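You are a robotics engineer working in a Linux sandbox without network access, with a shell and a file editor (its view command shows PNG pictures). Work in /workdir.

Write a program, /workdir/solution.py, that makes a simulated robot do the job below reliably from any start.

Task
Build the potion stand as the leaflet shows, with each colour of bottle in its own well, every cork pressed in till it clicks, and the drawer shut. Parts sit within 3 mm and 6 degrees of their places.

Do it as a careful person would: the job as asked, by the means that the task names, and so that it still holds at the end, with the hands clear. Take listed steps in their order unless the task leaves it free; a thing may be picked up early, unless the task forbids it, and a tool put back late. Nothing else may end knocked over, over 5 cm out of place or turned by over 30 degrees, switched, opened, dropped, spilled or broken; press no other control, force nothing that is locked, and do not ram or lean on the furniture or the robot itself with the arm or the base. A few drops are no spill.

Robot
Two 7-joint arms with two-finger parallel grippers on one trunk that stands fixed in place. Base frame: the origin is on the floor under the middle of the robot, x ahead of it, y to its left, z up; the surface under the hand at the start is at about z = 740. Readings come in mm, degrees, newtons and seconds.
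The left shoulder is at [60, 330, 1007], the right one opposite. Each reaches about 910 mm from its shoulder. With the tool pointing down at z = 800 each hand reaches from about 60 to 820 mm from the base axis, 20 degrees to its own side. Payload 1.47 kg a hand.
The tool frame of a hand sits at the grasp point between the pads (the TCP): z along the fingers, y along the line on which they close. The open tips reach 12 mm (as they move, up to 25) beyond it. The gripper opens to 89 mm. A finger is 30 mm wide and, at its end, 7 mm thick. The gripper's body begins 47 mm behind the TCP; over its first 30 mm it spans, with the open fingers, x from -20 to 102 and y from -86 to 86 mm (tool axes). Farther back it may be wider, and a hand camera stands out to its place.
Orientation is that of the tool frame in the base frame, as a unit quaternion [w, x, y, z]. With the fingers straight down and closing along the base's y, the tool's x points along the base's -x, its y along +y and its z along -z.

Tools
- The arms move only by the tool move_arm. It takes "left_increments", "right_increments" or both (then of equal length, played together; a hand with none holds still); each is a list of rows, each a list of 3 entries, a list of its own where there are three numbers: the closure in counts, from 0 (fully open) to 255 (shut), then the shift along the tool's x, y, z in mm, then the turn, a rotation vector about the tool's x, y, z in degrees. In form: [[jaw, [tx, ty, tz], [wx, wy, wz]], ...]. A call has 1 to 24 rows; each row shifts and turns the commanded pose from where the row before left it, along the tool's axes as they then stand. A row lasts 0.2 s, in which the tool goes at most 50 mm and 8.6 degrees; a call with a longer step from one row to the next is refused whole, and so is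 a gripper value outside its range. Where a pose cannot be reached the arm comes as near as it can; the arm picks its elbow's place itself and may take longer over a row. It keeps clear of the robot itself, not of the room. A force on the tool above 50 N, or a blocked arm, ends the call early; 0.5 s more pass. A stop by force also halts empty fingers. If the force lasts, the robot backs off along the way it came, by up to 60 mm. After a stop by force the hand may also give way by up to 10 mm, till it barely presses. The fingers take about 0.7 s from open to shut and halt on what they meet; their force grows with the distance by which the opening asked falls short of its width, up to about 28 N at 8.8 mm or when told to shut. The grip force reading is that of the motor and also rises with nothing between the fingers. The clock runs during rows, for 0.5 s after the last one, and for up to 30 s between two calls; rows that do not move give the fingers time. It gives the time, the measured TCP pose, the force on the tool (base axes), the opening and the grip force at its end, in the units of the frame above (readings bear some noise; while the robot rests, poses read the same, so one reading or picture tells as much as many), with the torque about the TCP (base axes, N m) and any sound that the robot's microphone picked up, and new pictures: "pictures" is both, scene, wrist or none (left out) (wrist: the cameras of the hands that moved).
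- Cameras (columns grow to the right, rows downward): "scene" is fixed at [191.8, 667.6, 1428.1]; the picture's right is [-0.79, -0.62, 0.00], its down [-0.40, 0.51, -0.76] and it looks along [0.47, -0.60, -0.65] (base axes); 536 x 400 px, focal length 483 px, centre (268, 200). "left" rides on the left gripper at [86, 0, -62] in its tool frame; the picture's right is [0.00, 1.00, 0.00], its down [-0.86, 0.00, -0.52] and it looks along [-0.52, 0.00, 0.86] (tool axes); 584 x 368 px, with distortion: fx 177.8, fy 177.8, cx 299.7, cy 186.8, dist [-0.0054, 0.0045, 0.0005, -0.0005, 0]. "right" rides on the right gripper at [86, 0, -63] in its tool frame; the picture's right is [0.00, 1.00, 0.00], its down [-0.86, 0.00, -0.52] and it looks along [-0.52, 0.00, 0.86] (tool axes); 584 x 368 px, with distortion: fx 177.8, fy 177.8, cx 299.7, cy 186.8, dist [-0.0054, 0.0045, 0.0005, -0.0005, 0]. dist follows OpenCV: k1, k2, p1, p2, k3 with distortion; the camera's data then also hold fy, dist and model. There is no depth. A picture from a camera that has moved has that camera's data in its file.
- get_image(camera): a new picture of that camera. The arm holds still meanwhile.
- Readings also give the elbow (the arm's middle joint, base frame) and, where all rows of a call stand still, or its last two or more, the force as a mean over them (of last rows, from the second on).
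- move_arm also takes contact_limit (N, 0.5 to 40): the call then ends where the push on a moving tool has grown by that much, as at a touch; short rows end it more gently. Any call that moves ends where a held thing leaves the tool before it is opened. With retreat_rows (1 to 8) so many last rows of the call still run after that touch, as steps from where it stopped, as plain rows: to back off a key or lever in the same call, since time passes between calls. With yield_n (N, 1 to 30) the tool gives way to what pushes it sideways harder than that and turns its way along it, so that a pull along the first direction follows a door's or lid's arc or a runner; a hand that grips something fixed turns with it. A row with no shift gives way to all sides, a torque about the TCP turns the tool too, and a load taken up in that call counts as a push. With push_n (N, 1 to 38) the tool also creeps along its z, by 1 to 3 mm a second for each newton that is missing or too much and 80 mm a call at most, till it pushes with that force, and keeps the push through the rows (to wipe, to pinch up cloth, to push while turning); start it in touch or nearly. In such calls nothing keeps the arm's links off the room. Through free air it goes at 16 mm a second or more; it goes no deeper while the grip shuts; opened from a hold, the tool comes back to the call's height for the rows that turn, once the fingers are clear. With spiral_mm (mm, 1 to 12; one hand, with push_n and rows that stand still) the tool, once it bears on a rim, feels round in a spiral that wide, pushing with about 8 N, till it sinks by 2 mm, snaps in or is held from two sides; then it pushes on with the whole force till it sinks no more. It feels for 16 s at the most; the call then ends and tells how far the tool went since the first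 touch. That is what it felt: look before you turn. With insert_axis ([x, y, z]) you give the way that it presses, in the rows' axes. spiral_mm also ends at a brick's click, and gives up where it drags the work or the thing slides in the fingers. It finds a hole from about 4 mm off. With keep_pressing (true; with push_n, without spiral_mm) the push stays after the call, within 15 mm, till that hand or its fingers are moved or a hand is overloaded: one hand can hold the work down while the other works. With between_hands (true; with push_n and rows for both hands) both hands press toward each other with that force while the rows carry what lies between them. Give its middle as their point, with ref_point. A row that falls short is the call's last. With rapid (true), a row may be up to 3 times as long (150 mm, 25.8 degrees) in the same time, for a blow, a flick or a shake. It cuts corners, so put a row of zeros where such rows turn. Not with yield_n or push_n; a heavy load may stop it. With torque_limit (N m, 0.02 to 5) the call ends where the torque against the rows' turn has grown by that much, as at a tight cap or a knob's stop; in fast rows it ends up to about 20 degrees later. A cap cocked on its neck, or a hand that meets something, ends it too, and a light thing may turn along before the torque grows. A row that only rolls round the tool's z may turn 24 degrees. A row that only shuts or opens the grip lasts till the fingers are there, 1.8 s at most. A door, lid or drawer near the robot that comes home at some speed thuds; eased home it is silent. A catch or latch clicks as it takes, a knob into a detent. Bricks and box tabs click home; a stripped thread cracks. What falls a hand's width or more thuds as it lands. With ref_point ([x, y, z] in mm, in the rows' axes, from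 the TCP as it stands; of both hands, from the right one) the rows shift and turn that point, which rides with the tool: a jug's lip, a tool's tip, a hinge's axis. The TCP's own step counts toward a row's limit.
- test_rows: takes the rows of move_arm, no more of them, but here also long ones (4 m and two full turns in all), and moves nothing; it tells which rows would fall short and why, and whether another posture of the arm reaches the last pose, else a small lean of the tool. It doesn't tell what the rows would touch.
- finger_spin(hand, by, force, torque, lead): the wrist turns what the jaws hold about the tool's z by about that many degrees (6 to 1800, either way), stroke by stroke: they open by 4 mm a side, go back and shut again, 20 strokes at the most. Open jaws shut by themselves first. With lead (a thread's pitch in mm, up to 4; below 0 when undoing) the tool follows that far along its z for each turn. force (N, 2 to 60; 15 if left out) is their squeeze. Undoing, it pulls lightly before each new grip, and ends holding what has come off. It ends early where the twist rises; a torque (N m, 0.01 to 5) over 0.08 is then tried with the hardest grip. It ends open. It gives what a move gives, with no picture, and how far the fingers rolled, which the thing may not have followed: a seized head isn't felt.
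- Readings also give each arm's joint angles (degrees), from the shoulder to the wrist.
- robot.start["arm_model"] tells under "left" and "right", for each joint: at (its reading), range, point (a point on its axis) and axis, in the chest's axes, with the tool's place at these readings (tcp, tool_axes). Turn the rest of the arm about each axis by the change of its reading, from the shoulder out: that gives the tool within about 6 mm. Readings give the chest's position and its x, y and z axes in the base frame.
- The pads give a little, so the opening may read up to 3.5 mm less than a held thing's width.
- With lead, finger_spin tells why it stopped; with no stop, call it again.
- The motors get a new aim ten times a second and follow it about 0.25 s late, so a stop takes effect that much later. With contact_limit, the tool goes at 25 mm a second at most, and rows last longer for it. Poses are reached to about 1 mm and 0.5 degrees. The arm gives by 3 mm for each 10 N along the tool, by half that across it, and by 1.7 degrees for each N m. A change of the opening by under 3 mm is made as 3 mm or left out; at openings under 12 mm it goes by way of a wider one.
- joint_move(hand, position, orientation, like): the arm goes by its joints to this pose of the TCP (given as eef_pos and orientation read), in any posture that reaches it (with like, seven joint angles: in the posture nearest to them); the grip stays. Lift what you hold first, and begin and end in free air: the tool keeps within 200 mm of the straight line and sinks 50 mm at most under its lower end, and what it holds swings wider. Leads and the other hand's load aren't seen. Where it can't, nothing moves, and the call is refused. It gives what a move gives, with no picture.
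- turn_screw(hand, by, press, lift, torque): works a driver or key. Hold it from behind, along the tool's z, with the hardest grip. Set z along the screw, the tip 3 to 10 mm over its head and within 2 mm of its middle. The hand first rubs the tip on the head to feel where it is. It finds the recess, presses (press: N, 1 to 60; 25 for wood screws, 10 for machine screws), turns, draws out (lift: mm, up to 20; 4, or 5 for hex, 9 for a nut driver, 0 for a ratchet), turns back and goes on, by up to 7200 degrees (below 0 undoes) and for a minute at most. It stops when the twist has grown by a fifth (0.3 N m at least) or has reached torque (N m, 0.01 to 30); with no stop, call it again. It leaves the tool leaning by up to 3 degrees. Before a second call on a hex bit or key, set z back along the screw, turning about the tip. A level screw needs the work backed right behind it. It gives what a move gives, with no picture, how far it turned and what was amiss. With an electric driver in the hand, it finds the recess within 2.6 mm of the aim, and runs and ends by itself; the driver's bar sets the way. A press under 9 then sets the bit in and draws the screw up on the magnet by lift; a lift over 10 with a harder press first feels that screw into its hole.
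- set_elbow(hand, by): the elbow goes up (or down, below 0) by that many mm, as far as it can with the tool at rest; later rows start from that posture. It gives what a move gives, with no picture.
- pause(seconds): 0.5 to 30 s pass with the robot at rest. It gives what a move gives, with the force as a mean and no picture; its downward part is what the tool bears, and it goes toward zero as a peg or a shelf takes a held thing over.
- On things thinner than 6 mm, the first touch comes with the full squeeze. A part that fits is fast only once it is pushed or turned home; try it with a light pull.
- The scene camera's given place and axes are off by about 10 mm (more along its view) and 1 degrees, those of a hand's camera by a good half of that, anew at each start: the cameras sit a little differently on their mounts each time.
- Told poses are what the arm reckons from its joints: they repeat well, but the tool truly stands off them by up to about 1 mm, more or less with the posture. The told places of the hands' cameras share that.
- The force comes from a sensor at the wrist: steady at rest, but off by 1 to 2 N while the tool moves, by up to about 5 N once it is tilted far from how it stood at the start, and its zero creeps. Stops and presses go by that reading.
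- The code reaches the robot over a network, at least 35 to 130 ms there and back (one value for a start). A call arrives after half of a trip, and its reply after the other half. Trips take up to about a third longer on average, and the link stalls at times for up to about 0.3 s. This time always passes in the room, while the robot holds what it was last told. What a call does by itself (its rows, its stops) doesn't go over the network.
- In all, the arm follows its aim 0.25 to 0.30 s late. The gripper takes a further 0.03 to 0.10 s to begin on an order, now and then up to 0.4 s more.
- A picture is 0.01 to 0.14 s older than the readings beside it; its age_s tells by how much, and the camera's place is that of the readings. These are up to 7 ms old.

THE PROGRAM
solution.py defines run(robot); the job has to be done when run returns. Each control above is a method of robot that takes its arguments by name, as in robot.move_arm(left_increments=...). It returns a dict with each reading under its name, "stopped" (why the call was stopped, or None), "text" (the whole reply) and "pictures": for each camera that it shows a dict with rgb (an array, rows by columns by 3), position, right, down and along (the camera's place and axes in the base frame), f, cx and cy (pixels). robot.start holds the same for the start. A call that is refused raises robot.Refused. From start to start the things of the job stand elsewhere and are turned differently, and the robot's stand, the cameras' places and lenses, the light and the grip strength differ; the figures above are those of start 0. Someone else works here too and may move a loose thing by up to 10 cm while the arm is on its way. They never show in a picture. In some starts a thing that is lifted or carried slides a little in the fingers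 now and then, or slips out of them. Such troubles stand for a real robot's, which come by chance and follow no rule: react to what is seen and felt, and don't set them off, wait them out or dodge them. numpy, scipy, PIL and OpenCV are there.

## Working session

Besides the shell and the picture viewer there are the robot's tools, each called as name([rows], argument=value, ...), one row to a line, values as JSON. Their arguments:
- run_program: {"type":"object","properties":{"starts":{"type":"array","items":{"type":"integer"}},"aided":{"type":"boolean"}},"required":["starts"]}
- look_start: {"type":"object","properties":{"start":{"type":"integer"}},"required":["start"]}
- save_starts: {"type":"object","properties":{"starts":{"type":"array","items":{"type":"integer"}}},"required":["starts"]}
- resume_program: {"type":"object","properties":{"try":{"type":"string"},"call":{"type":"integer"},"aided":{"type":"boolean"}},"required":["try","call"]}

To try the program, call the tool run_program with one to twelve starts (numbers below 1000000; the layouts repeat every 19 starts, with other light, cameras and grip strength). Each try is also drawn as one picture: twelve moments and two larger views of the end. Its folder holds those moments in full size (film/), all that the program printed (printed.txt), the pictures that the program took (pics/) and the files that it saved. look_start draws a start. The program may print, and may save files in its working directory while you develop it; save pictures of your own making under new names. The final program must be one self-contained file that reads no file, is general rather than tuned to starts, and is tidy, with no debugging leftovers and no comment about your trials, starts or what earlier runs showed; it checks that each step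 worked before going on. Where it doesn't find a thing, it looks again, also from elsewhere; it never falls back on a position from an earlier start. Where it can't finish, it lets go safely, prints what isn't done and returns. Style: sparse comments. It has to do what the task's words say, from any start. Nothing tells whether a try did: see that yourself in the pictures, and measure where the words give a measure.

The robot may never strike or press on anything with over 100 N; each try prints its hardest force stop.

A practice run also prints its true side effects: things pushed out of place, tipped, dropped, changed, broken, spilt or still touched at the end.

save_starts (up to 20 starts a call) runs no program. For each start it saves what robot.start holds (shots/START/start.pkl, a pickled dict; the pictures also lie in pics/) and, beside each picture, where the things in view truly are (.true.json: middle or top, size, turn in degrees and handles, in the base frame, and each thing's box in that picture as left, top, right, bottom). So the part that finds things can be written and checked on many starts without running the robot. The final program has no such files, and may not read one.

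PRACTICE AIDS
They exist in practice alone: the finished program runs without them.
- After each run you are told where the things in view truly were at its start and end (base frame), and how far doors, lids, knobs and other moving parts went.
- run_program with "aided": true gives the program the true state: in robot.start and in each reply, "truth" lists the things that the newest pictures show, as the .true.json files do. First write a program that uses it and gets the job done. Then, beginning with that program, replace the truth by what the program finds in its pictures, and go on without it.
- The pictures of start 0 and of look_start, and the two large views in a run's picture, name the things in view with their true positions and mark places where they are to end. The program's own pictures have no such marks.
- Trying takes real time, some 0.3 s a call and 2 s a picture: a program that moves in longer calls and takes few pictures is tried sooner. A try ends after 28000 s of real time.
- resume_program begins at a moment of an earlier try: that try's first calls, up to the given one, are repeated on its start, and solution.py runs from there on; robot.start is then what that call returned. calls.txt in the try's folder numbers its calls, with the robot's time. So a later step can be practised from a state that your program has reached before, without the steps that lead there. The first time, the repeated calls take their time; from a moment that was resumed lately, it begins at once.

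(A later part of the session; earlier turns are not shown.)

run_program(starts=[119,128,131,132,133,134,135,136])

```text
start 119: the program ran to its end; ended at 864 s after 509 calls; force stops 0; side effects: none; picture: runs/054_start119/film.png
truly, at the start (base frame, mm): potion stand base middle [529.0, 72.0, 757.0], turned -91.0 degrees; stepped side middle [561.0, 207.0, 830.0], turned -1.0 degrees; stepped side middle [556.0, -63.0, 830.0], turned -1.0 degrees; three-well shelf middle [378.0, -185.0, 760.0], turned -91.0 degrees; two-well shelf middle [453.0, -186.0, 760.0], turned -91.0 degrees; potions sign middle [603.0, -184.0, 766.0], turned -91.0 degrees; herb drawer middle [520.0, -143.0, 762.0], turned -95.0 degrees; potion bottle middle [453.0, 195.0, 769.0], turned -25.0 degrees; potion bottle middle [414.0, 283.0, 769.0], turned -132.0 degrees; potion bottle middle [542.0, 335.0, 769.0], turned 174.0 degrees; potion bottle middle [567.0, 390.0, 769.0], turned -99.0 degrees; potion bottle middle [376.0, 428.0, 769.0], turned -162.0 degrees; cork middle [338.0, 257.0, 753.0], turned 35.0 degrees; cork middle [497.0, 249.0, 753.0], turned -14.0 degrees; cork middle [638.0, 391.0, 754.0], turned -85.0 degrees; cork middle [578.0, 442.0, 750.0], turned 69.0 degrees
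truly, at the end (base frame, mm): potion stand base middle [494.0, 85.0, 757.0], turned -89.0 degrees; stepped side middle [492.0, 148.0, 836.0], turned 1.0 degrees; stepped side middle [495.0, 24.0, 836.0], turned 1.0 degrees; three-well shelf middle [466.0, 85.0, 799.0], turned -88.0 degrees; two-well shelf middle [507.0, 86.0, 839.0], turned -88.0 degrees; potions sign middle [630.0, 20.0, 747.0], turned -90.0 degrees; herb drawer middle [517.0, -157.0, 762.0], turned -94.0 degrees; potion bottle middle [453.0, 195.0, 769.0], turned -25.0 degrees; potion bottle middle [414.0, 283.0, 769.0], turned -132.0 degrees; potion bottle middle [542.0, 335.0, 769.0], turned 174.0 degrees; potion bottle middle [567.0, 390.0, 769.0], turned -99.0 degrees; potion bottle middle [376.0, 428.0, 769.0], turned -162.0 degrees; cork middle [338.0, 257.0, 753.0], turned 44.0 degrees; cork middle [497.0, 249.0, 754.0], turned -14.0 degrees; cork middle [638.0, 391.0, 754.0], turned -85.0 degrees; cork middle [578.0, 442.0, 750.0], turned 69.0 degrees
[283 418s] drop [ 33.42 -31.72   8.  ] -23.81
[286 422s] the sign slipped out of the right hand
[430 703s] the drawer slipped out of the right hand
[459 743s] no grip for the sign
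[484 795s] no grip for the sign
[509 864s] Not in place: sign, drawer, yellow bottle, pink bottle, green bottle, red bottle, blue bottle, cork of the yellow bottle, cork of the pink bottle, cork of the green bottle, cork of the red bottle, cork of the blue bottle
[509 864s] real time 1340.58 cpu 228.97

start 128: the program ran to its end; ended at 1427 s after 804 calls; force stops 0; side effects: none; picture: runs/054_start128/film.png
truly, at the start (base frame, mm): potion stand base middle [601.0, 87.0, 757.0], turned -88.0 degrees; stepped side middle [627.0, 223.0, 830.0], turned 2.0 degrees; stepped side middle [635.0, -47.0, 830.0], turned 2.0 degrees; three-well shelf middle [464.0, -177.0, 760.0], turned -88.0 degrees; two-well shelf middle [539.0, -175.0, 760.0], turned -88.0 degrees; potions sign middle [689.0, -165.0, 766.0], turned -88.0 degrees; herb drawer middle [774.0, -177.0, 762.0], turned -14.0 degrees; potion bottle middle [527.0, 211.0, 769.0], turned -136.0 degrees; potion bottle middle [367.0, 356.0, 751.0], turned -85.0 degrees; potion bottle middle [665.0, 389.0, 769.0], turned -106.0 degrees; potion bottle middle [604.0, 340.0, 769.0], turned 59.0 degrees; potion bottle middle [691.0, 283.0, 769.0], turned 78.0 degrees; cork middle [464.0, 414.0, 753.0], turned -12.0 degrees; cork middle [672.0, 345.0, 753.0], turned -151.0 degrees; cork middle [556.0, 421.0, 753.0], turned 10.0 degrees; cork middle [640.0, 247.0, 753.0], turned 8.0 degrees
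truly, at the end (base frame, mm): potion stand base middle [564.0, 70.0, 757.0], turned -88.0 degrees; stepped side middle [561.0, 132.0, 836.0], turned 2.0 degrees; stepped side middle [566.0, 8.0, 836.0], turned 2.0 degrees; three-well shelf middle [536.0, 69.0, 799.0], turned -88.0 degrees; two-well shelf middle [577.0, 71.0, 839.0], turned -88.0 degrees; potions sign middle [699.0, 65.0, 747.0], turned -72.0 degrees; herb drawer middle [774.0, -178.0, 762.0], turned -14.0 degrees; potion bottle middle [527.0, 211.0, 769.0], turned -136.0 degrees; potion bottle middle [665.0, 389.0, 769.0], turned -106.0 degrees; potion bottle middle [604.0, 340.0, 769.0], turned 59.0 degrees; potion bottle middle [691.0, 283.0, 769.0], turned 78.0 degrees; cork middle [466.0, 414.0, 754.0], turned 12.0 degrees; cork middle [672.0, 344.0, 754.0], turned -75.0 degrees; cork middle [556.0, 422.0, 754.0], turned 64.0 degrees; cork middle [641.0, 248.0, 754.0], turned 56.0 degrees; cork middle [519.0, -51.0, 754.0], turned 87.0 degrees
[299 435s] drop [37.3  19.63  8.  ] -16.0
[302 439s] the sign slipped out of the right hand
[519 863s] the fingers missed the sign
[562 947s] the fingers missed the sign
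[804 1427s] Not in place: sign, drawer, yellow bottle, pink bottle, green bottle, red bottle, blue bottle, cork of the yellow bottle, cork of the pink bottle, cork of the green bottle, cork of the red bottle, cork of the blue bottle
[804 1427s] real time 1932.16 cpu 320.59

start 131: the program ran to its end; ended at 909 s after 527 calls; force stops 0; side effects: none; picture: runs/054_start131/film.png
truly, at the start (base frame, mm): potion stand base middle [588.0, 52.0, 757.0], turned -90.0 degrees; stepped side middle [619.0, 187.0, 830.0], turned 0.0 degrees; stepped side middle [617.0, -83.0, 830.0], turned 0.0 degrees; three-well shelf middle [441.0, -207.0, 760.0], turned -90.0 degrees; two-well shelf middle [516.0, -207.0, 760.0], turned -90.0 degrees; potions sign middle [666.0, -204.0, 766.0], turned -90.0 degrees; herb drawer middle [591.0, -203.0, 762.0], turned -90.0 degrees; potion bottle middle [533.0, 205.0, 769.0], turned 103.0 degrees; potion bottle middle [555.0, 384.0, 769.0], turned 32.0 degrees; potion bottle middle [708.0, 300.0, 769.0], turned 32.0 degrees; potion bottle middle [360.0, 396.0, 751.0], turned 99.0 degrees; potion bottle middle [350.0, 263.0, 751.0], turned 90.0 degrees; cork middle [498.0, 163.0, 753.0], turned 100.0 degrees; cork middle [668.0, 280.0, 753.0], turned 78.0 degrees; cork middle [654.0, 340.0, 753.0], turned -135.0 degrees; cork middle [404.0, 168.0, 753.0], turned -148.0 degrees
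truly, at the end (base frame, mm): potion stand base middle [550.0, 67.0, 757.0], turned -88.0 degrees; stepped side middle [548.0, 129.0, 836.0], turned 2.0 degrees; stepped side middle [552.0, 5.0, 836.0], turned 2.0 degrees; three-well shelf middle [522.0, 67.0, 799.0], turned -88.0 degrees; two-well shelf middle [564.0, 68.0, 839.0], turned -88.0 degrees; potions sign middle [593.0, 69.0, 917.0], turned -88.0 degrees; herb drawer middle [591.0, -203.0, 762.0], turned -90.0 degrees; potion bottle middle [533.0, 205.0, 769.0], turned 103.0 degrees; potion bottle middle [555.0, 384.0, 769.0], turned 32.0 degrees; potion bottle middle [708.0, 300.0, 769.0], turned 32.0 degrees; potion bottle middle [360.0, 396.0, 751.0], turned 99.0 degrees; potion bottle middle [350.0, 263.0, 751.0], turned 90.0 degrees; cork middle [503.0, 173.0, 754.0], turned -90.0 degrees; cork middle [667.0, 280.0, 754.0], turned 168.0 degrees; cork middle [653.0, 340.0, 754.0], turned 135.0 degrees; cork middle [404.0, 167.0, 754.0], turned -58.0 degrees
[271 414s] drop [ 30.32 -15.24   8.  ] -19.34
[274 418s] the sign slipped out of the right hand
[507 876s] drop [0.51 0.   0.62]
[511 881s] the sign slipped out of the left hand
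[527 909s] Not in place: drawer, yellow bottle, pink bottle, green bottle, red bottle, blue bottle, cork of the yellow bottle, cork of the pink bottle, cork of the green bottle, cork of the red bottle, cork of the blue bottle
[527 909s] real time 1360.06 cpu 193.36

start 132: the program ran to its end; ended at 664 s after 427 calls; force stops 0; side effects: none; picture: runs/054_start132/film.png
truly, at the start (base frame, mm): potion stand base middle [509.0, -87.0, 757.0], turned -88.0 degrees; stepped side middle [534.0, 49.0, 830.0], turned 2.0 degrees; stepped side middle [545.0, -220.0, 830.0], turned 2.0 degrees; three-well shelf middle [375.0, -352.0, 760.0], turned -88.0 degrees; two-well shelf middle [450.0, -349.0, 760.0], turned -88.0 degrees; potions sign middle [599.0, -338.0, 766.0], turned -88.0 degrees; herb drawer middle [529.0, -402.0, 762.0], turned -87.0 degrees; potion bottle middle [519.0, 233.0, 769.0], turned 72.0 degrees; potion bottle middle [337.0, 115.0, 769.0], turned 161.0 degrees; potion bottle middle [323.0, 244.0, 769.0], turned -64.0 degrees; potion bottle middle [410.0, 67.0, 769.0], turned -168.0 degrees; potion bottle middle [458.0, 188.0, 769.0], turned -126.0 degrees; cork middle [382.0, 162.0, 753.0], turned 84.0 degrees; cork middle [547.0, 110.0, 753.0], turned 110.0 degrees; cork middle [315.0, 174.0, 753.0], turned 1.0 degrees; cork middle [509.0, 195.0, 753.0], turned 46.0 degrees
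truly, at the end (base frame, mm): potion stand base middle [478.0, -98.0, 757.0], turned -90.0 degrees; stepped side middle [478.0, -36.0, 836.0], turned 0.0 degrees; stepped side middle [477.0, -160.0, 836.0], turned 0.0 degrees; three-well shelf middle [450.0, -98.0, 799.0], turned -91.0 degrees; two-well shelf middle [492.0, -99.0, 839.0], turned -91.0 degrees; potions sign middle [521.0, -98.0, 917.0], turned -90.0 degrees; herb drawer middle [529.0, -402.0, 762.0], turned -87.0 degrees; potion bottle middle [519.0, 233.0, 769.0], turned 72.0 degrees; potion bottle middle [337.0, 115.0, 769.0], turned 161.0 degrees; potion bottle middle [323.0, 244.0, 769.0], turned -64.0 degrees; potion bottle middle [410.0, 67.0, 769.0], turned -168.0 degrees; cork middle [548.0, 111.0, 754.0], turned 20.0 degrees; cork middle [323.0, -21.0, 754.0], turned 77.0 degrees; folded orange t-shirt middle [495.0, -672.0, 771.0], turned -89.0 degrees; folded orange t-shirt middle [505.0, -668.0, 750.0], turned -91.0 degrees
[273 387s] drop [20.3   2.76  8.  ] -12.42
[276 391s] the sign slipped out of the right hand
[396 603s] drop [-0.22  0.    2.79]
[400 607s] the sign slipped out of the right hand
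[427 664s] Not in place: drawer, yellow bottle, pink bottle, green bottle, red bottle, blue bottle, cork of the yellow bottle, cork of the pink bottle, cork of the green bottle, cork of the red bottle, cork of the blue bottle
[427 664s] real time 1033.37 cpu 143.35

start 133: the program ran to its end; ended at 1011 s after 649 calls; force stops 0; side effects: none; picture: runs/054_start133/film.png
truly, at the start (base frame, mm): potion stand base middle [675.0, 23.0, 757.0], turned -87.0 degrees; stepped side middle [698.0, 159.0, 830.0], turned 3.0 degrees; stepped side middle [711.0, -110.0, 830.0], turned 3.0 degrees; three-well shelf middle [542.0, -244.0, 760.0], turned -87.0 degrees; two-well shelf middle [617.0, -240.0, 760.0], turned -87.0 degrees; potions sign middle [767.0, -228.0, 766.0], turned -87.0 degrees; herb drawer middle [520.0, -57.0, 762.0], turned 59.0 degrees; potion bottle middle [580.0, 221.0, 769.0], turned 6.0 degrees; potion bottle middle [767.0, 275.0, 769.0], turned -134.0 degrees; potion bottle middle [639.0, 240.0, 769.0], turned -83.0 degrees; potion bottle middle [428.0, 313.0, 751.0], turned 98.0 degrees; potion bottle middle [500.0, 190.0, 769.0], turned 74.0 degrees; cork middle [738.0, 208.0, 753.0], turned 105.0 degrees; cork middle [611.0, 397.0, 747.0], turned 108.0 degrees; cork middle [700.0, 394.0, 748.0], turned 38.0 degrees; cork middle [467.0, 356.0, 753.0], turned -101.0 degrees
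truly, at the end (base frame, mm): potion stand base middle [674.0, 23.0, 757.0], turned -87.0 degrees; stepped side middle [672.0, 85.0, 836.0], turned 3.0 degrees; stepped side middle [678.0, -39.0, 836.0], turned 3.0 degrees; three-well shelf middle [647.0, 22.0, 799.0], turned -87.0 degrees; two-well shelf middle [689.0, 24.0, 839.0], turned -87.0 degrees; potions sign middle [758.0, 5.0, 747.0], turned -86.0 degrees; herb drawer middle [520.0, -57.0, 762.0], turned 59.0 degrees; potion bottle middle [580.0, 221.0, 769.0], turned 6.0 degrees; potion bottle middle [767.0, 275.0, 769.0], turned -134.0 degrees; potion bottle middle [639.0, 240.0, 769.0], turned -83.0 degrees; potion bottle middle [428.0, 313.0, 751.0], turned 98.0 degrees; potion bottle middle [500.0, 190.0, 769.0], turned 74.0 degrees; cork middle [739.0, 208.0, 754.0], turned 21.0 degrees; cork middle [611.0, 397.0, 747.0], turned 108.0 degrees; cork middle [700.0, 394.0, 748.0], turned 37.0 degrees; cork middle [468.0, 356.0, 754.0], turned -14.0 degrees
[280 389s] drop [ 26.05 -22.53   8.  ] -18.18
[283 393s] the sign slipped out of the right hand
[460 668s] the sign isn't to be found
[550 818s] the sign isn't to be found
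[645 974s] the sign isn't to be found
[649 1011s] Not in place: sign, drawer, yellow bottle, pink bottle, green bottle, red bottle, blue bottle, cork of the yellow bottle, cork of the pink bottle, cork of the green bottle, cork of the red bottle, cork of the blue bottle
[649 1011s] real time 1696.72 cpu 510.38

start 134: the program ran to its end; ended at 779 s after 494 calls; force stops 0; side effects: none; picture: runs/054_start134/film.png
truly, at the start (base frame, mm): potion stand base middle [578.0, -104.0, 757.0], turned -88.0 degrees; stepped side middle [603.0, 32.0, 830.0], turned 2.0 degrees; stepped side middle [612.0, -238.0, 830.0], turned 2.0 degrees; three-well shelf middle [442.0, -369.0, 760.0], turned -88.0 degrees; two-well shelf middle [517.0, -366.0, 760.0], turned -88.0 degrees; potions sign middle [667.0, -356.0, 766.0], turned -88.0 degrees; herb drawer middle [592.0, -358.0, 762.0], turned -88.0 degrees; potion bottle middle [643.0, 208.0, 769.0], turned 179.0 degrees; potion bottle middle [538.0, 78.0, 769.0], turned -100.0 degrees; potion bottle middle [375.0, 215.0, 769.0], turned 54.0 degrees; potion bottle middle [550.0, 239.0, 769.0], turned 75.0 degrees; potion bottle middle [389.0, 54.0, 769.0], turned -112.0 degrees; cork middle [448.0, 163.0, 753.0], turned 129.0 degrees; cork middle [479.0, 3.0, 753.0], turned -4.0 degrees; cork middle [354.0, 263.0, 747.0], turned -66.0 degrees; cork middle [501.0, 136.0, 753.0], turned 77.0 degrees
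truly, at the end (base frame, mm): potion stand base middle [545.0, -116.0, 757.0], turned -91.0 degrees; stepped side middle [546.0, -54.0, 836.0], turned -1.0 degrees; stepped side middle [544.0, -178.0, 836.0], turned -1.0 degrees; three-well shelf middle [517.0, -116.0, 799.0], turned -91.0 degrees; two-well shelf middle [559.0, -116.0, 839.0], turned -91.0 degrees; potions sign middle [587.0, -117.0, 917.0], turned -91.0 degrees; herb drawer middle [592.0, -358.0, 762.0], turned -88.0 degrees; potion bottle middle [643.0, 208.0, 769.0], turned 179.0 degrees; potion bottle middle [538.0, 78.0, 769.0], turned -100.0 degrees; potion bottle middle [375.0, 215.0, 769.0], turned 54.0 degrees; potion bottle middle [550.0, 239.0, 769.0], turned 75.0 degrees; potion bottle middle [389.0, 54.0, 769.0], turned -112.0 degrees; cork middle [449.0, 164.0, 754.0], turned 40.0 degrees; cork middle [479.0, 5.0, 754.0], turned 86.0 degrees; cork middle [354.0, 263.0, 747.0], turned -66.0 degrees; cork middle [502.0, 136.0, 754.0], turned -13.0 degrees
[255 354s] drop [33.96 18.42  8.  ] 23.05
[258 358s] the sign slipped out of the right hand
[354 532s] the fingers missed the sign
[394 610s] the fingers missed the sign
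[468 734s] drop [-0.52  0.    1.74]
[472 739s] the sign slipped out of the left hand
[494 779s] Not in place: drawer, yellow bottle, pink bottle, green bottle, red bottle, blue bottle, cork of the yellow bottle, cork of the pink bottle, cork of the green bottle, cork of the red bottle, cork of the blue bottle
[494 779s] real time 1201.29 cpu 194.89

start 135: the program ran to its end; ended at 1204 s after 697 calls; force stops 0; side effects: none; picture: runs/054_start135/film.png
truly, at the start (base frame, mm): potion stand base middle [480.0, -121.0, 757.0], turned -89.0 degrees; stepped side middle [506.0, 15.0, 830.0], turned 1.0 degrees; stepped side middle [513.0, -255.0, 830.0], turned 1.0 degrees; three-well shelf middle [341.0, -384.0, 760.0], turned -89.0 degrees; two-well shelf middle [416.0, -382.0, 760.0], turned -89.0 degrees; potions sign middle [566.0, -374.0, 766.0], turned -89.0 degrees; herb drawer middle [491.0, -375.0, 762.0], turned -89.0 degrees; potion bottle middle [397.0, 12.0, 769.0], turned 151.0 degrees; potion bottle middle [283.0, 161.0, 769.0], turned -64.0 degrees; potion bottle middle [247.0, 22.0, 751.0], turned -91.0 degrees; potion bottle middle [312.0, 267.0, 763.0], turned 169.0 degrees; potion bottle middle [284.0, 220.0, 769.0], turned -146.0 degrees; cork middle [413.0, 223.0, 753.0], turned -11.0 degrees; cork middle [501.0, 169.0, 753.0], turned 61.0 degrees; cork middle [366.0, 117.0, 753.0], turned -151.0 degrees; cork middle [589.0, 141.0, 753.0], turned 46.0 degrees
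truly, at the end (base frame, mm): potion stand base middle [444.0, -134.0, 757.0], turned -91.0 degrees; stepped side middle [446.0, -72.0, 836.0], turned -1.0 degrees; stepped side middle [442.0, -196.0, 836.0], turned -1.0 degrees; three-well shelf middle [416.0, -133.0, 799.0], turned -92.0 degrees; two-well shelf middle [458.0, -134.0, 839.0], turned -92.0 degrees; potions sign middle [548.0, -135.0, 747.0], turned -100.0 degrees; herb drawer middle [491.0, -375.0, 762.0], turned -89.0 degrees; potion bottle middle [397.0, 12.0, 769.0], turned 151.0 degrees; potion bottle middle [283.0, 161.0, 769.0], turned -64.0 degrees; potion bottle middle [247.0, 22.0, 751.0], turned -91.0 degrees; potion bottle middle [312.0, 267.0, 763.0], turned 169.0 degrees; potion bottle middle [284.0, 220.0, 769.0], turned -146.0 degrees; cork middle [413.0, 221.0, 754.0], turned -101.0 degrees; cork middle [502.0, 168.0, 754.0], turned -29.0 degrees; cork middle [367.0, 116.0, 754.0], turned -62.0 degrees; cork middle [589.0, 140.0, 754.0], turned -43.0 degrees
[276 388s] drop [26.49  0.45  8.  ] -10.97
[279 392s] the sign slipped out of the right hand
[514 850s] the fingers missed the sign
[543 909s] the fingers missed the sign
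[681 1173s] the sign isn't where it was
[697 1204s] Not in place: sign, drawer, yellow bottle, pink bottle, green bottle, red bottle, blue bottle, cork of the yellow bottle, cork of the pink bottle, cork of the green bottle, cork of the red bottle, cork of the blue bottle
[697 1204s] real time 1766.63 cpu 309.28

start 136: the program ran to its end; ended at 933 s after 556 calls; force stops 0; side effects: none; picture: runs/054_start136/film.png
truly, at the start (base frame, mm): potion stand base middle [508.0, 25.0, 757.0], turned -94.0 degrees; stepped side middle [548.0, 157.0, 830.0], turned -4.0 degrees; stepped side middle [527.0, -112.0, 830.0], turned -4.0 degrees; three-well shelf middle [343.0, -223.0, 760.0], turned -94.0 degrees; two-well shelf middle [417.0, -229.0, 760.0], turned -94.0 degrees; potions sign middle [567.0, -235.0, 766.0], turned -94.0 degrees; herb drawer middle [493.0, -230.0, 762.0], turned -94.0 degrees; potion bottle middle [469.0, 424.0, 751.0], turned -7.0 degrees; potion bottle middle [454.0, 281.0, 769.0], turned 134.0 degrees; potion bottle middle [597.0, 217.0, 769.0], turned -163.0 degrees; potion bottle middle [388.0, 377.0, 769.0], turned 135.0 degrees; potion bottle middle [477.0, 216.0, 769.0], turned -43.0 degrees; cork middle [424.0, 191.0, 753.0], turned -2.0 degrees; cork middle [338.0, 297.0, 753.0], turned 16.0 degrees; cork middle [378.0, 317.0, 753.0], turned 90.0 degrees; cork middle [595.0, 355.0, 753.0], turned -42.0 degrees
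truly, at the end (base frame, mm): potion stand base middle [472.0, 40.0, 757.0], turned -92.0 degrees; stepped side middle [474.0, 102.0, 836.0], turned -2.0 degrees; stepped side middle [470.0, -22.0, 836.0], turned -2.0 degrees; three-well shelf middle [444.0, 41.0, 799.0], turned -91.0 degrees; two-well shelf middle [486.0, 39.0, 839.0], turned -91.0 degrees; potions sign middle [515.0, 38.0, 917.0], turned -92.0 degrees; herb drawer middle [493.0, -230.0, 762.0], turned -94.0 degrees; potion bottle middle [469.0, 424.0, 751.0], turned -7.0 degrees; potion bottle middle [454.0, 281.0, 769.0], turned 134.0 degrees; potion bottle middle [597.0, 217.0, 769.0], turned -163.0 degrees; potion bottle middle [388.0, 377.0, 769.0], turned 135.0 degrees; potion bottle middle [477.0, 216.0, 769.0], turned -43.0 degrees; cork middle [424.0, 191.0, 753.0], turned -2.0 degrees; cork middle [338.0, 297.0, 753.0], turned 16.0 degrees; cork middle [378.0, 317.0, 753.0], turned 90.0 degrees; cork middle [595.0, 355.0, 753.0], turned -42.0 degrees
[269 381s] drop [24.68 -8.69  8.  ] -13.93
[272 385s] the sign slipped out of the right hand
[377 590s] the fingers missed the sign
[415 664s] the fingers missed the sign
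[452 742s] the fingers missed the sign
[532 892s] drop [-0.06  0.    0.8 ]
[536 897s] the sign slipped out of the right hand
[556 933s] Not in place: drawer, yellow bottle, pink bottle, green bottle, red bottle, blue bottle, cork of the yellow bottle, cork of the pink bottle, cork of the green bottle, cork of the red bottle, cork of the blue bottle
[556 933s] real time 1297.31 cpu 204.41
```

```bash
cd /workdir; for s in 119 128 135; do echo == $s; sed -n '/DROP/,$p' runs/054_start$s/trace.txt | grep -E "DROP|found|draw|pulled|push|down|slid|closed|pick|TROUBLE" | grep -v "set down" | head -42 | cut -c1-150; done
```

```text
== 119
[283 418s] DROP [ 33.4 -31.7   8. ] -23.81
[286 422s] TROUBLE the sign slipped out of the right hand False
[324 483s] found sign [610.7  37.4 747.3] [ 1. -0. -0.] 0.87
[324 483s] draw l tilt0 az38 cam-0.0 room8.0 +20 [-39.6  20.9  -0. ]
[335 518s] pulled [-39.3  20.2   1.3] [ 3.6 -0.5  2.4] None []
[338 521s] drawn [-36.3  12.8  14.1] 2.64
[356 542s] found sign [610.9  37.3 747.3] [ 1. -0.  0.] 0.83
[356 542s] push sign l tilt18 az80 cam-0.3 room1.7 +2 [-0.3 79.9 15.6] [-10.  -17.3   0. ] 2.39
[367 573s] down [ 0.1 -0.5 -1.8] [0.4 0.8 0.8] stopped in row 6 (left hand): the force on the tool changed by as much as was asked; the commanded pose
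[368 576s] slid [ -8.5 -16.8  -1.6] [1.  4.5 5.2] None
[388 599s] found sign [610.4  22.1 747.3] [ 1. -0.  0.] 0.81
[388 599s] push sign l tilt18 az60 cam0.3 room1.7 +2 [ 0.  82.9 17. ] [ -0. -20.   0.] 0.8
[395 629s] down [-0.2  0.6 -1.5] [-0.1  1.   0.6] stopped in row 6 (left hand): the force on the tool changed by as much as was asked; the commanded p
[396 632s] slid [ 0.7 -6.1 -1.5] [0.4 2.5 1.1] stopped in row 9 (left hand): the force on the tool changed by as much as was asked; the commanded pose
[419 660s] found sign [610.   20.  747.2] [ 1. -0.  0.] 0.8
[419 660s] pick drawer r tilt0 az-35 cam0.0 room8.0 +16
[427 699s] closed 45.9 45.8 [ 0.1 -0.2  0.3  0.1 -0.2 -0.1] [-0.1  0.4  0.1]
[430 703s] TROUBLE the drawer slipped out of the right hand False
[459 743s] found drawer [ 524.8 -157.4  745.8] [-0. -0.  1.] 0.79
[459 743s] TROUBLE no grip for the sign False
[484 795s] found sign [609.8  20.1 747.3] [ 1. -0.  0.] 0.8
[484 795s] TROUBLE no grip for the sign False
[506 844s] found sign [610.   19.8 747.1] [ 1. -0.  0.] 0.82
== 128
[299 435s] DROP [37.3 19.6  8. ] -16.0
[302 439s] TROUBLE the sign slipped out of the right hand False
[335 489s] found sign [686.8 110.4 746.9] [1.  0.1 0. ] 0.79
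[335 489s] draw l tilt0 az86 cam-0.0 room8.0 +20 [-40. -21.  -0.]
[346 524s] pulled [-39.2 -19.7   1.3] [2.6 0.9 2.4] None []
[349 527s] drawn [-39.4 -16.8  14. ] 0.51
[373 559s] found sign [685.7 108.4 747.7] [1.  0.1 0. ] 0.85
[373 559s] push sign l tilt5 az80 cam-0.0 room1.9 +2 [ 0.5 83.  17.2] [-31.8 -31.8   0. ] 32.46
[379 582s] down [ 0.3 -0.5 -2.2] [-0.6  0.4  0.4] stopped in row 7 (left hand): the force on the tool changed by as much as was asked; the commanded p
[380 587s] slid [-31.2 -30.7  -2.1] [0.6 2.6 2.6] None
[404 619s] found sign [685.4  83.6 746.8] [1.  0.2 0. ] 0.86
[404 619s] push sign l tilt18 az80 cam-0.3 room1.8 +2 [ 0.4 79.6 23.7] [-22.6 -22.6   0. ] 23.07
[410 645s] down [ 0.3  0.7 -1.6] [-0.8  0.1  0.4] stopped in row 7 (left hand): the force on the tool changed by as much as was asked; the commanded p
[411 649s] slid [-21.6 -21.9  -1.7] [1.4 2.1 3.1] None
[436 683s] found sign [685.6  66.8 747.5] [1.  0.2 0. ] 0.84
[436 683s] push sign l tilt32 az-60 cam0.5 room1.0 +2 [ 1.1 68.2 36.1] [-30.9   8.3   0. ] 26.06
[441 710s] down [-0.4  0.7 -1.8] [-0.3  0.1  0.2] stopped in row 7 (left hand): the force on the tool changed by as much as was asked; the commanded p
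[442 714s] slid [-30.9   9.7  -1.8] [ 1.5 -0.6  2.2] None
[473 758s] found sign [679.8  62.7 747.1] [1.  0.3 0. ] 0.84
[473 758s] push sign l tilt5 az0 cam-0.0 room1.8 +2 [-0.5 68.2 34.9] [-19.3  -5.2   0. ] 19.73
[479 788s] down [ 0.5  0.1 -2.2] [-0.6  0.4  0.4] stopped in row 6 (left hand): the force on the tool changed by as much as was asked; the commanded p
[480 791s] slid [-18.6  -4.9  -2. ] [1.2 1.5 2.5] None
[507 829s] found sign [671.2  54.1 746.7] [0.9 0.5 0. ] 0.86
[507 829s] pick sign l tilt1 az20 cam0.0 room1.3 +5
[517 860s] closed 0.0 38.1 [ 1.   1.1 -2.6  0.2  0.1  0.3] [-2.7 -1.   4.8]
[519 863s] TROUBLE the fingers missed the sign False
[553 918s] found sign [674.4  56.4 748.4] [0.9 0.4 0. ] 0.8
[553 918s] pick sign l tilt1 az73 cam0.0 room0.9 +5
[560 944s] closed 0.0 38.1 [-0.1  0.8 -2.4 -0.3 -0.2  0.1] [-0.4  1.   3.6]
[562 947s] TROUBLE the fingers missed the sign False
[594 994s] found sign [680.8  60.5 748.9] [1.  0.3 0. ] 0.77
[594 994s] push sign l tilt5 az0 cam0.0 room2.9 +2 [ 1.  65.2 34.4] [-20.   0.   0.] 20.76
[604 1028s] down [-0.2 -0.5 -0.4] [-0.5  0.5  0.3] stopped in row 4 (left hand): the force on the tool changed by as much as was asked; the commanded 
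[605 1031s] slid [-19.9  -0.4  -0.4] [0.6 0.7 2. ] None
[634 1076s] found sign [681.   60.4 748.6] [1.  0.3 0. ] 0.79
[634 1076s] push sign l tilt5 az0 cam-0.0 room2.6 +2 [ 0.9 62.3 33.5] [-19.3  -5.2   0. ] 19.77
[640 1102s] down [-0.3 -0.6  0.2] [-0.6  0.5  0.2] stopped in row 5 (left hand): the force on the tool changed by as much as was asked; the commanded 
[641 1105s] slid [-19.8  -5.5   0.2] [0.5 1.1 1.9] None
[672 1149s] found sign [681.1  60.5 748.7] [ 1.   0.3 -0. ] 0.81
[672 1149s] push sign l tilt5 az0 cam0.0 room2.7 +2 [ 0.7 71.7 33.7] [-20.   0.   0.] 20.07
[681 1182s] down [ 0.1 -0.4 -0.7] [-0.4  0.7 -0.2] stopped in row 4 (left hand): the force on the tool changed by as much as was asked; the commanded 
[682 1185s] slid [-19.1  -0.4  -0.1] [0.7 0.1 1.7] None
== 135
[276 388s] DROP [26.5  0.4  8. ] -10.97
[279 392s] TROUBLE the sign slipped out of the right hand False
[319 457s] found sign [ 559.1 -117.2  747.6] [-0.8 -0.   0.6] 0.69
[319 457s] draw r tilt0 az38 cam0.0 room8.0 +20 [-41.3 -20.8  -0. ]
[328 486s] pulled [-40.9 -19.5   0.7] [3.  1.  2.1] None []
[331 489s] drawn [-37.6 -12.6  14. ] -2.96
[361 535s] found sign [ 560.6 -117.9  748.5] [-1. -0. -0.] 0.84
[361 535s] push sign r tilt32 az160 cam-0.0 room1.3 +2 [ 0.4 38.2 37.4] [ 10.  -17.3   0. ] 29.1
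[372 570s] down [ 0.4 -0.3 -0.9] [-0.4 -0.8  0.1] stopped in row 6 (right hand): the force on the tool changed by as much as was asked; the commanded 
[373 573s] slid [ 10.4 -17.    0.3] [-1.6  1.3  4.6] None
[403 614s] found sign [ 562.8 -120.3  748.8] [-1. -0. -0.] 0.67
[403 614s] push sign r tilt32 az140 cam0.5 room1.2 +2 [ 0.5 80.2 27. ] [ 10.  -17.3   0. ] 28.53
[407 640s] down [ 0.2  0.2 -1.5] [-0.6 -0.7  0.3] stopped in row 6 (right hand): the force on the tool changed by as much as was asked; the commanded 
[408 643s] slid [ 10.5 -16.2  -1.6] [-2.2  0.7  3.3] None
[433 675s] found sign [ 564.  -134.8  748.8] [-1.   0.1 -0. ] 0.81
[433 675s] push sign r tilt32 az-140 cam0.5 room1.9 +2 [  0.3 -83.5  16.7] [ 5.2 19.3  0. ] 21.75
[444 712s] down [ 0.1  0.9 -1.8] [ 0.5 -0.6 -0.1] stopped in row 7 (right hand): the force on the tool changed by as much as was asked; the commanded 
[445 715s] slid [ 5.4 18.4 -1.5] [-0.1 -3.6  3.4] None
[465 740s] found sign [ 566.4 -118.2  748.8] [-1.   0.1 -0. ] 0.85
[465 740s] push sign r tilt5 az60 cam0.1 room2.1 +2 [ 0.5 82.6 23. ] [ -0. -20.   0.] 24.67
[472 769s] down [ 0.5 -0.1 -1.8] [0.4 0.2 0.3] stopped in row 6 (right hand): the force on the tool changed by as much as was asked; the commanded pos
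[473 772s] slid [  0.3 -19.   -1.6] [-1.5  3.3  4.5] None
[501 809s] found sign [ 564.  -133.4  748.7] [-1.   0.1 -0. ] 0.86
[501 809s] pick sign l tilt0 az-83 cam0.0 room0.9 +5
[512 847s] closed 0.0 26 [ 0.6 -0.9 -2.6  0.   0.2 -0.1] [-0.5  0.1  4.7]
[514 850s] TROUBLE the fingers missed the sign False
[531 872s] found sign [ 564.6 -134.1  748.6] [-1.   0.1 -0. ] 0.87
[531 872s] pick sign l tilt0 az-73 cam-0.0 room1.0 +5
[541 906s] closed 0.0 26 [-0.2 -0.5 -0.6 -0.2  0.1 -0.1] [-0.9 -0.7  1.9]
[543 909s] TROUBLE the fingers missed the sign False
[559 926s] found sign [ 565.8 -134.5  748.5] [-1.   0.1 -0. ] 0.86
[559 926s] push sign r tilt32 az-100 cam0.5 room1.6 +2 [  0.4 -82.5   7.2] [ 0. 20.  0.] 23.26
[570 958s] down [ 0.1 -0.3 -1.6] [ 0.9  0.3 -0.4] stopped in row 6 (right hand): the force on the tool changed by as much as was asked; the commanded 
[571 960s] slid [ 0.2 19.3 -1.3] [ 1.1 -2.2  2.4] None
[591 984s] found sign [ 568.4 -120.6  748.6] [-1.   0.1 -0. ] 0.85
[591 984s] push sign r tilt5 az100 cam-0.1 room1.8 +2 [ 0.3 82.3 25.3] [ -0. -20.   0.] 21.62
[601 1017s] down [-0.2 -0.9 -1.4] [-0.3  0.4  0. ] stopped in row 6 (right hand): the force on the tool changed by as much as was asked; the commanded
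[602 1019s] slid [  0.1 -20.1  -1.3] [-0.7  2.   1.7] None
[621 1042s] found sign [ 569.2 -134.3  748.7] [-1.   0.2 -0. ] 0.78
[621 1042s] push sign r tilt5 az-100 cam-0.1 room1.6 +2 [  0.5 -78.6   1.2] [-5.2 19.3  0. ] 21.15
[629 1073s] down [-0.5  0.7 -1.7] [ 0.   0.3 -0.2] stopped in row 6 (right hand): the force on the tool changed by as much as was asked; the commanded
[630 1076s] slid [-5.6 18.4 -1.6] [-0.3 -1.5  1.8] None
```

```bash
cd /workdir; for s in 131 134 136; do echo == $s; sed -n '/DROP/,$p' runs/054_start$s/trace.txt | grep -E "DROP|found|drawn|push|slid|closed|pick|TROUBLE" | head -22 | cut -c1-150; done; echo == 133;  sed -n '/DROP/,$p' runs/054_start133/trace.txt | grep -E "hunt|measure" | head -14; for s in 119 128 131 132 134 135 136; do sed -n '/DROP/,$p' runs/054_start$s/trace.txt | grep -E "measure" | head -1 | cut -c1-60;  done; for s in 131 132 134 136; do grep -E "measure" runs/054_start$s/trace.txt | tail -2 | cut -c1-60;  done
```

```text
== 131
[271 414s] DROP [ 30.3 -15.2   8. ] -19.34
[274 418s] TROUBLE the sign slipped out of the right hand False
[311 483s] found sign [666.3  35.9 747.2] [1. 0. 0.] 0.81
[311 483s] pick cork of the pink bottle l tilt0 az100 cam-0.0 room1.0 +16
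[322 515s] closed 14.7 14.6 [-0.2 -0.1  0.5 -0.1  0.   0.1] [-0.5  0.2  0.2]
[343 547s] found cork of the pink bottle [504.4 172.5 753.5] [-1.   0.1  0. ] 0.7
[355 567s] drawn [-40.   17.6  13.8] 1.79
[389 621s] found sign [666.3  36.4 747.6] [1. 0. 0.] 0.7
[389 621s] push sign l tilt5 az-80 cam0.0 room1.9 +2 [ -0.5 -79.9  19.9] [-22.6  22.6   0. ] 26.13
[396 655s] slid [-22.6  22.3  -2.3] [ 0.5 -1.2  2.1] None
[421 695s] found sign [662.6  56.2 747.2] [ 1.  -0.1  0. ] 0.76
[421 695s] push sign r tilt32 az60 cam0.5 room1.7 +2 [ -0.8 -54.7  35.5] [-22.6 -22.6   0. ] 28.36
[429 733s] slid [-23.  -23.3  -0.7] [-0.2  0.1 -0.3] None
[457 776s] found sign [661.5  56.8 747.5] [ 1.  -0.1  0. ] 0.86
[457 776s] pick sign r tilt0 az71 cam0.0 room0.9 +5
[468 814s] closed 28.0 26 [ 0.2 -0.4 -0.   0.2  0.2  0. ] [-1.6 -0.3  2.5]
[485 843s] closed 2.8 3 [ 0.1  0.1  0.5  0.1 -0.  -0. ] [-0.2  0.7  0.4]
[507 876s] DROP [0.5 0.  0.6]
[511 881s] TROUBLE the sign slipped out of the left hand False
== 134
[255 354s] DROP [34.  18.4  8. ] 23.05
[258 358s] TROUBLE the sign slipped out of the right hand False
[300 422s] found sign [639.5 -91.6 746.7] [ 1.   0.1 -0. ] 0.85
[311 451s] drawn [-33.2 -12.   13.8] -3.0
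[341 495s] found sign [639.8 -91.4 746.8] [1.  0.1 0. ] 0.67
[341 495s] pick sign l tilt0 az-79 cam-0.0 room1.8 +16
[352 530s] closed 0.0 26 [-0.2  0.4 -2.4  0.2 -0.1  0. ] [-0.8  0.8  4.1]
[354 532s] TROUBLE the fingers missed the sign False
[381 571s] found sign [638.7 -92.  746.7] [1. 0. 0.] 0.66
[381 571s] pick sign l tilt0 az-69 cam0.0 room1.6 +16
[392 608s] closed 0.0 26 [ 0.3 -0.5 -1.6  0.2  0.1 -0. ] [-0.5  0.4  4.5]
[394 610s] TROUBLE the fingers missed the sign False
[418 643s] found sign [636.9 -91.4 746.7] [ 1.  -0.1  0. ] 0.73
[418 643s] pick sign r tilt0 az-71 cam-0.0 room1.1 +5
[427 678s] closed 37.5 38.1 [ 0.1  0.1 -0.5  0.3 -0.1 -0. ] [-0.5  0.1  0.7]
[443 698s] closed 2.8 3 [-0.1 -0.1  0.7  0.2 -0.1  0.1] [-0.6  0.4  0.4]
[468 734s] DROP [-0.5  0.   1.7]
[472 739s] TROUBLE the sign slipped out of the left hand False
== 136
[269 381s] DROP [24.7 -8.7  8. ] -13.93
[272 385s] TROUBLE the sign slipped out of the right hand False
[319 468s] found sign [594.9   7.  747.5] [-0.9  0.1  0.5] 0.77
[330 501s] drawn [-37.3  12.7  14.1] 2.82
[363 551s] found sign [594.8   7.3 748.1] [-1.   0.1 -0. ] 0.86
[363 551s] pick sign r tilt0 az-83 cam-0.0 room1.6 +16
[375 587s] closed 0.0 26 [ 0.6 -0.2 -2.2 -0.2  0.4 -0.1] [-0.5  0.1  4.4]
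[377 590s] TROUBLE the fingers missed the sign False
[406 630s] found sign [598.7   7.2 748.2] [-1.   0.1 -0. ] 0.83
[406 630s] pick sign r tilt0 az-78 cam0.0 room1.8 +16
[413 662s] closed 0.0 26 [-0.7 -0.5 -2.4 -0.1 -0.1  0. ] [-0.1  0.1  4. ]
[415 664s] TROUBLE the fingers missed the sign False
[439 698s] found sign [604.5   6.8 748.2] [-1.   0.2 -0. ] 0.79
[439 698s] pick sign l tilt0 az-63 cam0.0 room1.6 +9
[450 740s] closed 0.0 26 [ 0.4 -0.3 -2.2  0.  -0.1  0.2] [-1.6  0.7  4.3]
[452 742s] TROUBLE the fingers missed the sign False
[479 784s] found sign [607.7   6.1 748.3] [-1.   0.2 -0. ] 0.84
[479 784s] pick sign l tilt0 az-79 cam-0.0 room1.8 +9
[492 832s] closed 28.0 26 [ 0.2 -0.2 -0.1 -0.2  0.1  0.1] [-0.4 -0.5  0.6]
[508 856s] closed 3.2 3 [-0.8  1.3 -0.  -0.2  0.   0.3] [-1.3 -2.   0.5]
[532 892s] DROP [-0.1  0.   0.8]
[536 897s] TROUBLE the sign slipped out of the right hand False
== 133
[294 413s] measure 0.31 197 [ 0.5  0.   0.3  0.3 -1.3  0.1]
[322 454s] hunt [736.3   4.4 757.1] [ 1.   0.1 -0. ] 0.72 75.75 20.71
[362 519s] hunt [738.9   3.8 748.4] [ 1.   0.1 -0. ] 0.77 108.96 34.56
[460 668s] hunt [739.1   3.8 748.7] [ 1.   0.1 -0. ] 0.79 93.4 31.3
[460 668s] hunt [ 485.2 -222.4  744.5] [-0.1 -0.   1. ] 0.55 711.93 35.35
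[460 668s] hunt [ 487.5 -268.8  744.2] [-0.1 -0.   1. ] 0.49 752.97 16.33
[460 668s] hunt [ 485.4 -223.9  744.5] [-0.1 -0.   1. ] 0.47 762.64 6.54
[460 668s] hunt [738.9   3.8 748.4] [ 1.   0.1 -0. ] 0.77 108.96 34.56
[550 818s] hunt [468.8 155.  747.2] [-0.1 -0.   1. ] 0.47 700.54 13.26
[550 818s] hunt [ 485.6 -237.   743.5] [-0.1 -0.   1. ] 0.55 605.58 30.7
[550 818s] hunt [606.6 381.5 746.5] [-0.   0.4  0.9] 0.47 557.0 5.47
[550 818s] hunt [ 655.5 -361.   812.3] [-0.7  0.2 -0.7] 0.5 513.84 14.01
[550 818s] hunt [468.8 155.  747.2] [-0.1 -0.   1. ] 0.47 700.54 13.26
[550 818s] hunt [ 485.6 -237.   743.5] [-0.1 -0.   1. ] 0.55 605.58 30.7
[300 450s] measure 0.33 315 [-8.1  7.8  5.6 -0.1 18.4  0.2]
[315 462s] measure 0.43 230 [ 0.6  2.1 12.4 -0.1 -0.  -0.5]
[284 440s] measure 0.3 267 [-0.8  0.5  1.2  1.4  0.9  1.7]
[287 413s] measure 0.32 266 [ 0.  -1.3 -0.9 -1.4  1.2 -0.7]
[269 378s] measure 0.26 236 [ 1.5 -0.8  0.5 -1.4 -1.   0.6]
[290 414s] measure 0.25 298 [-0.8 -0.3 -0.6 -0.1  1.5  0.3]
[289 421s] measure 0.33 269 [-0.   0.1 -0.1  0.2  1.5  0.3]
[519 898s] measure 0.75 274 [-0.5 -0.2 -0.  -0.1  0.   0.1]
[521 898s] measure 0.75 274 [-0.1  0.   0.  -0.  -0.  -0. ]
[417 647s] measure 0.83 263 [ 0.3 -0.7  0.5  0.1  0.   0.1]
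[419 647s] measure 0.84 263 [ 0.  -0.2  0.  -0.   0.   0. ]
[484 764s] measure 0.82 245 [-0.9 -0.3  0.3  0.1  0.2  0.1]
[486 764s] measure 0.81 246 [-0.3  0.1 -0.  -0.  -0.  -0. ]
[546 919s] measure 0.79 271 [-0.5 -0.8 -0.3  0.  -0.   0.1]
[548 919s] measure 0.78 271 [-0.2 -0.1 -0.  -0.  -0.   0. ]
```

```bash
cd /workdir && ls && ls src && wc -l src/* && cat mk.sh && cat ed.py
```

```text
__pycache__
ba.py
cal4.pkl
cal8.pkl
calls.py
d.py
dev.py
devcfg.json
dims.pkl
drops.py
e1.py
e2.py
e3.py
e4.py
e5.py
e6.py
ed.py
f1.py
f2.py
f3.py
f4.py
f5.py
harness.py
hook.py
hook_off.py
jm.pkl
jm2.pkl
kitp.py
lib0.py
m2.py
m3.py
mk.sh
mock.py
mont.py
o1.txt
o2.txt
off.py
off2.py
pics
raw.py
runs
shots
show.py
solution.py
src
start0
starts.pkl
t1.py
t10.py
t100.py
t101.py
t102.py
t103.py
t104.py
t105.py
t106.py
t107.py
t108.py
t109.py
t11.py
t110.py
t111.py
t112.py
t113.py
t114.py
t115.py
t116.py
t117.py
t118.py
t119.py
t12.py
t120.py
t121.py
t122.py
t123.py
t124.py
t125.py
t13.py
t14.py
t15.py
t16.py
t17.py
t18.py
t19.py
t2.py
t20.py
t21.py
t22.py
t23.py
t24.py
t25.py
t26.py
t27.py
t3.py
t30.py
t31.py
t32.py
t33.py
t34.py
t35.py
t36.py
t4.py
t40.py
t41.py
t42.py
t43.py
t44.py
t45.py
t46.py
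t47.py
t5.py
t50.py
t51.py
t52.py
t53.py
t54.py
t55.py
t56.py
t57.py
t58.py
t6.py
t60.py
t61.py
t62.py
t63.py
t64.py
t65.py
t66.py
t67.py
t68.py
t69.py
t7.py
t70.py
t71.py
t72.py
t73.py
t74.py
t75.py
t76.py
t77.py
t78.py
t79.py
t8.py
t80.py
t81.py
t82.py
t83.py
t84.py
t85.py
t86.py
t87.py
t88.py
t89.py
t9.py
t90.py
t91.py
t92.py
t93.py
t94.py
t95.py
t96.py
t97.py
t98.py
t99.py
tr.sh
unused.py
v
x0.py
10_kin.py
20_shape.py
30_view.py
40_kit.py
50_hand.py
60_world.py
70_find.py
72_hunt.py
75_plan.py
80_build.py
   148 src/10_kin.py
   144 src/20_shape.py
   228 src/30_view.py
   144 src/40_kit.py
   170 src/50_hand.py
   268 src/60_world.py
   237 src/70_find.py
   145 src/72_hunt.py
   199 src/75_plan.py
   792 src/80_build.py
  2475 total
#!/bin/sh
cd /workdir; if [ "$1" = final ]; then cat src/*.py | grep -v -E '^ *log\(|# DEV' > solution.py; else cat src/*.py harness.py > solution.py; [ -n "$1" ] && echo "{\"try\":\"$1\",\"call\":$2}" > devcfg.json; fi; python -m py_compile solution.py
def sub(f,a,b,n=1):
    s=open(f).read(); assert s.count(a)>=1,(f,a); assert n==0 or s.count(a)==n,(f,a,s.count(a)); open(f,'w').write(s.replace(a,b))
K,S,V,KIT,H,W,F,HU,P,B=['/workdir/src/'+x for x in ('10_kin.py','20_shape.py','30_view.py','40_kit.py','50_hand.py','60_world.py','70_find.py','72_hunt.py','75_plan.py','80_build.py')]
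```

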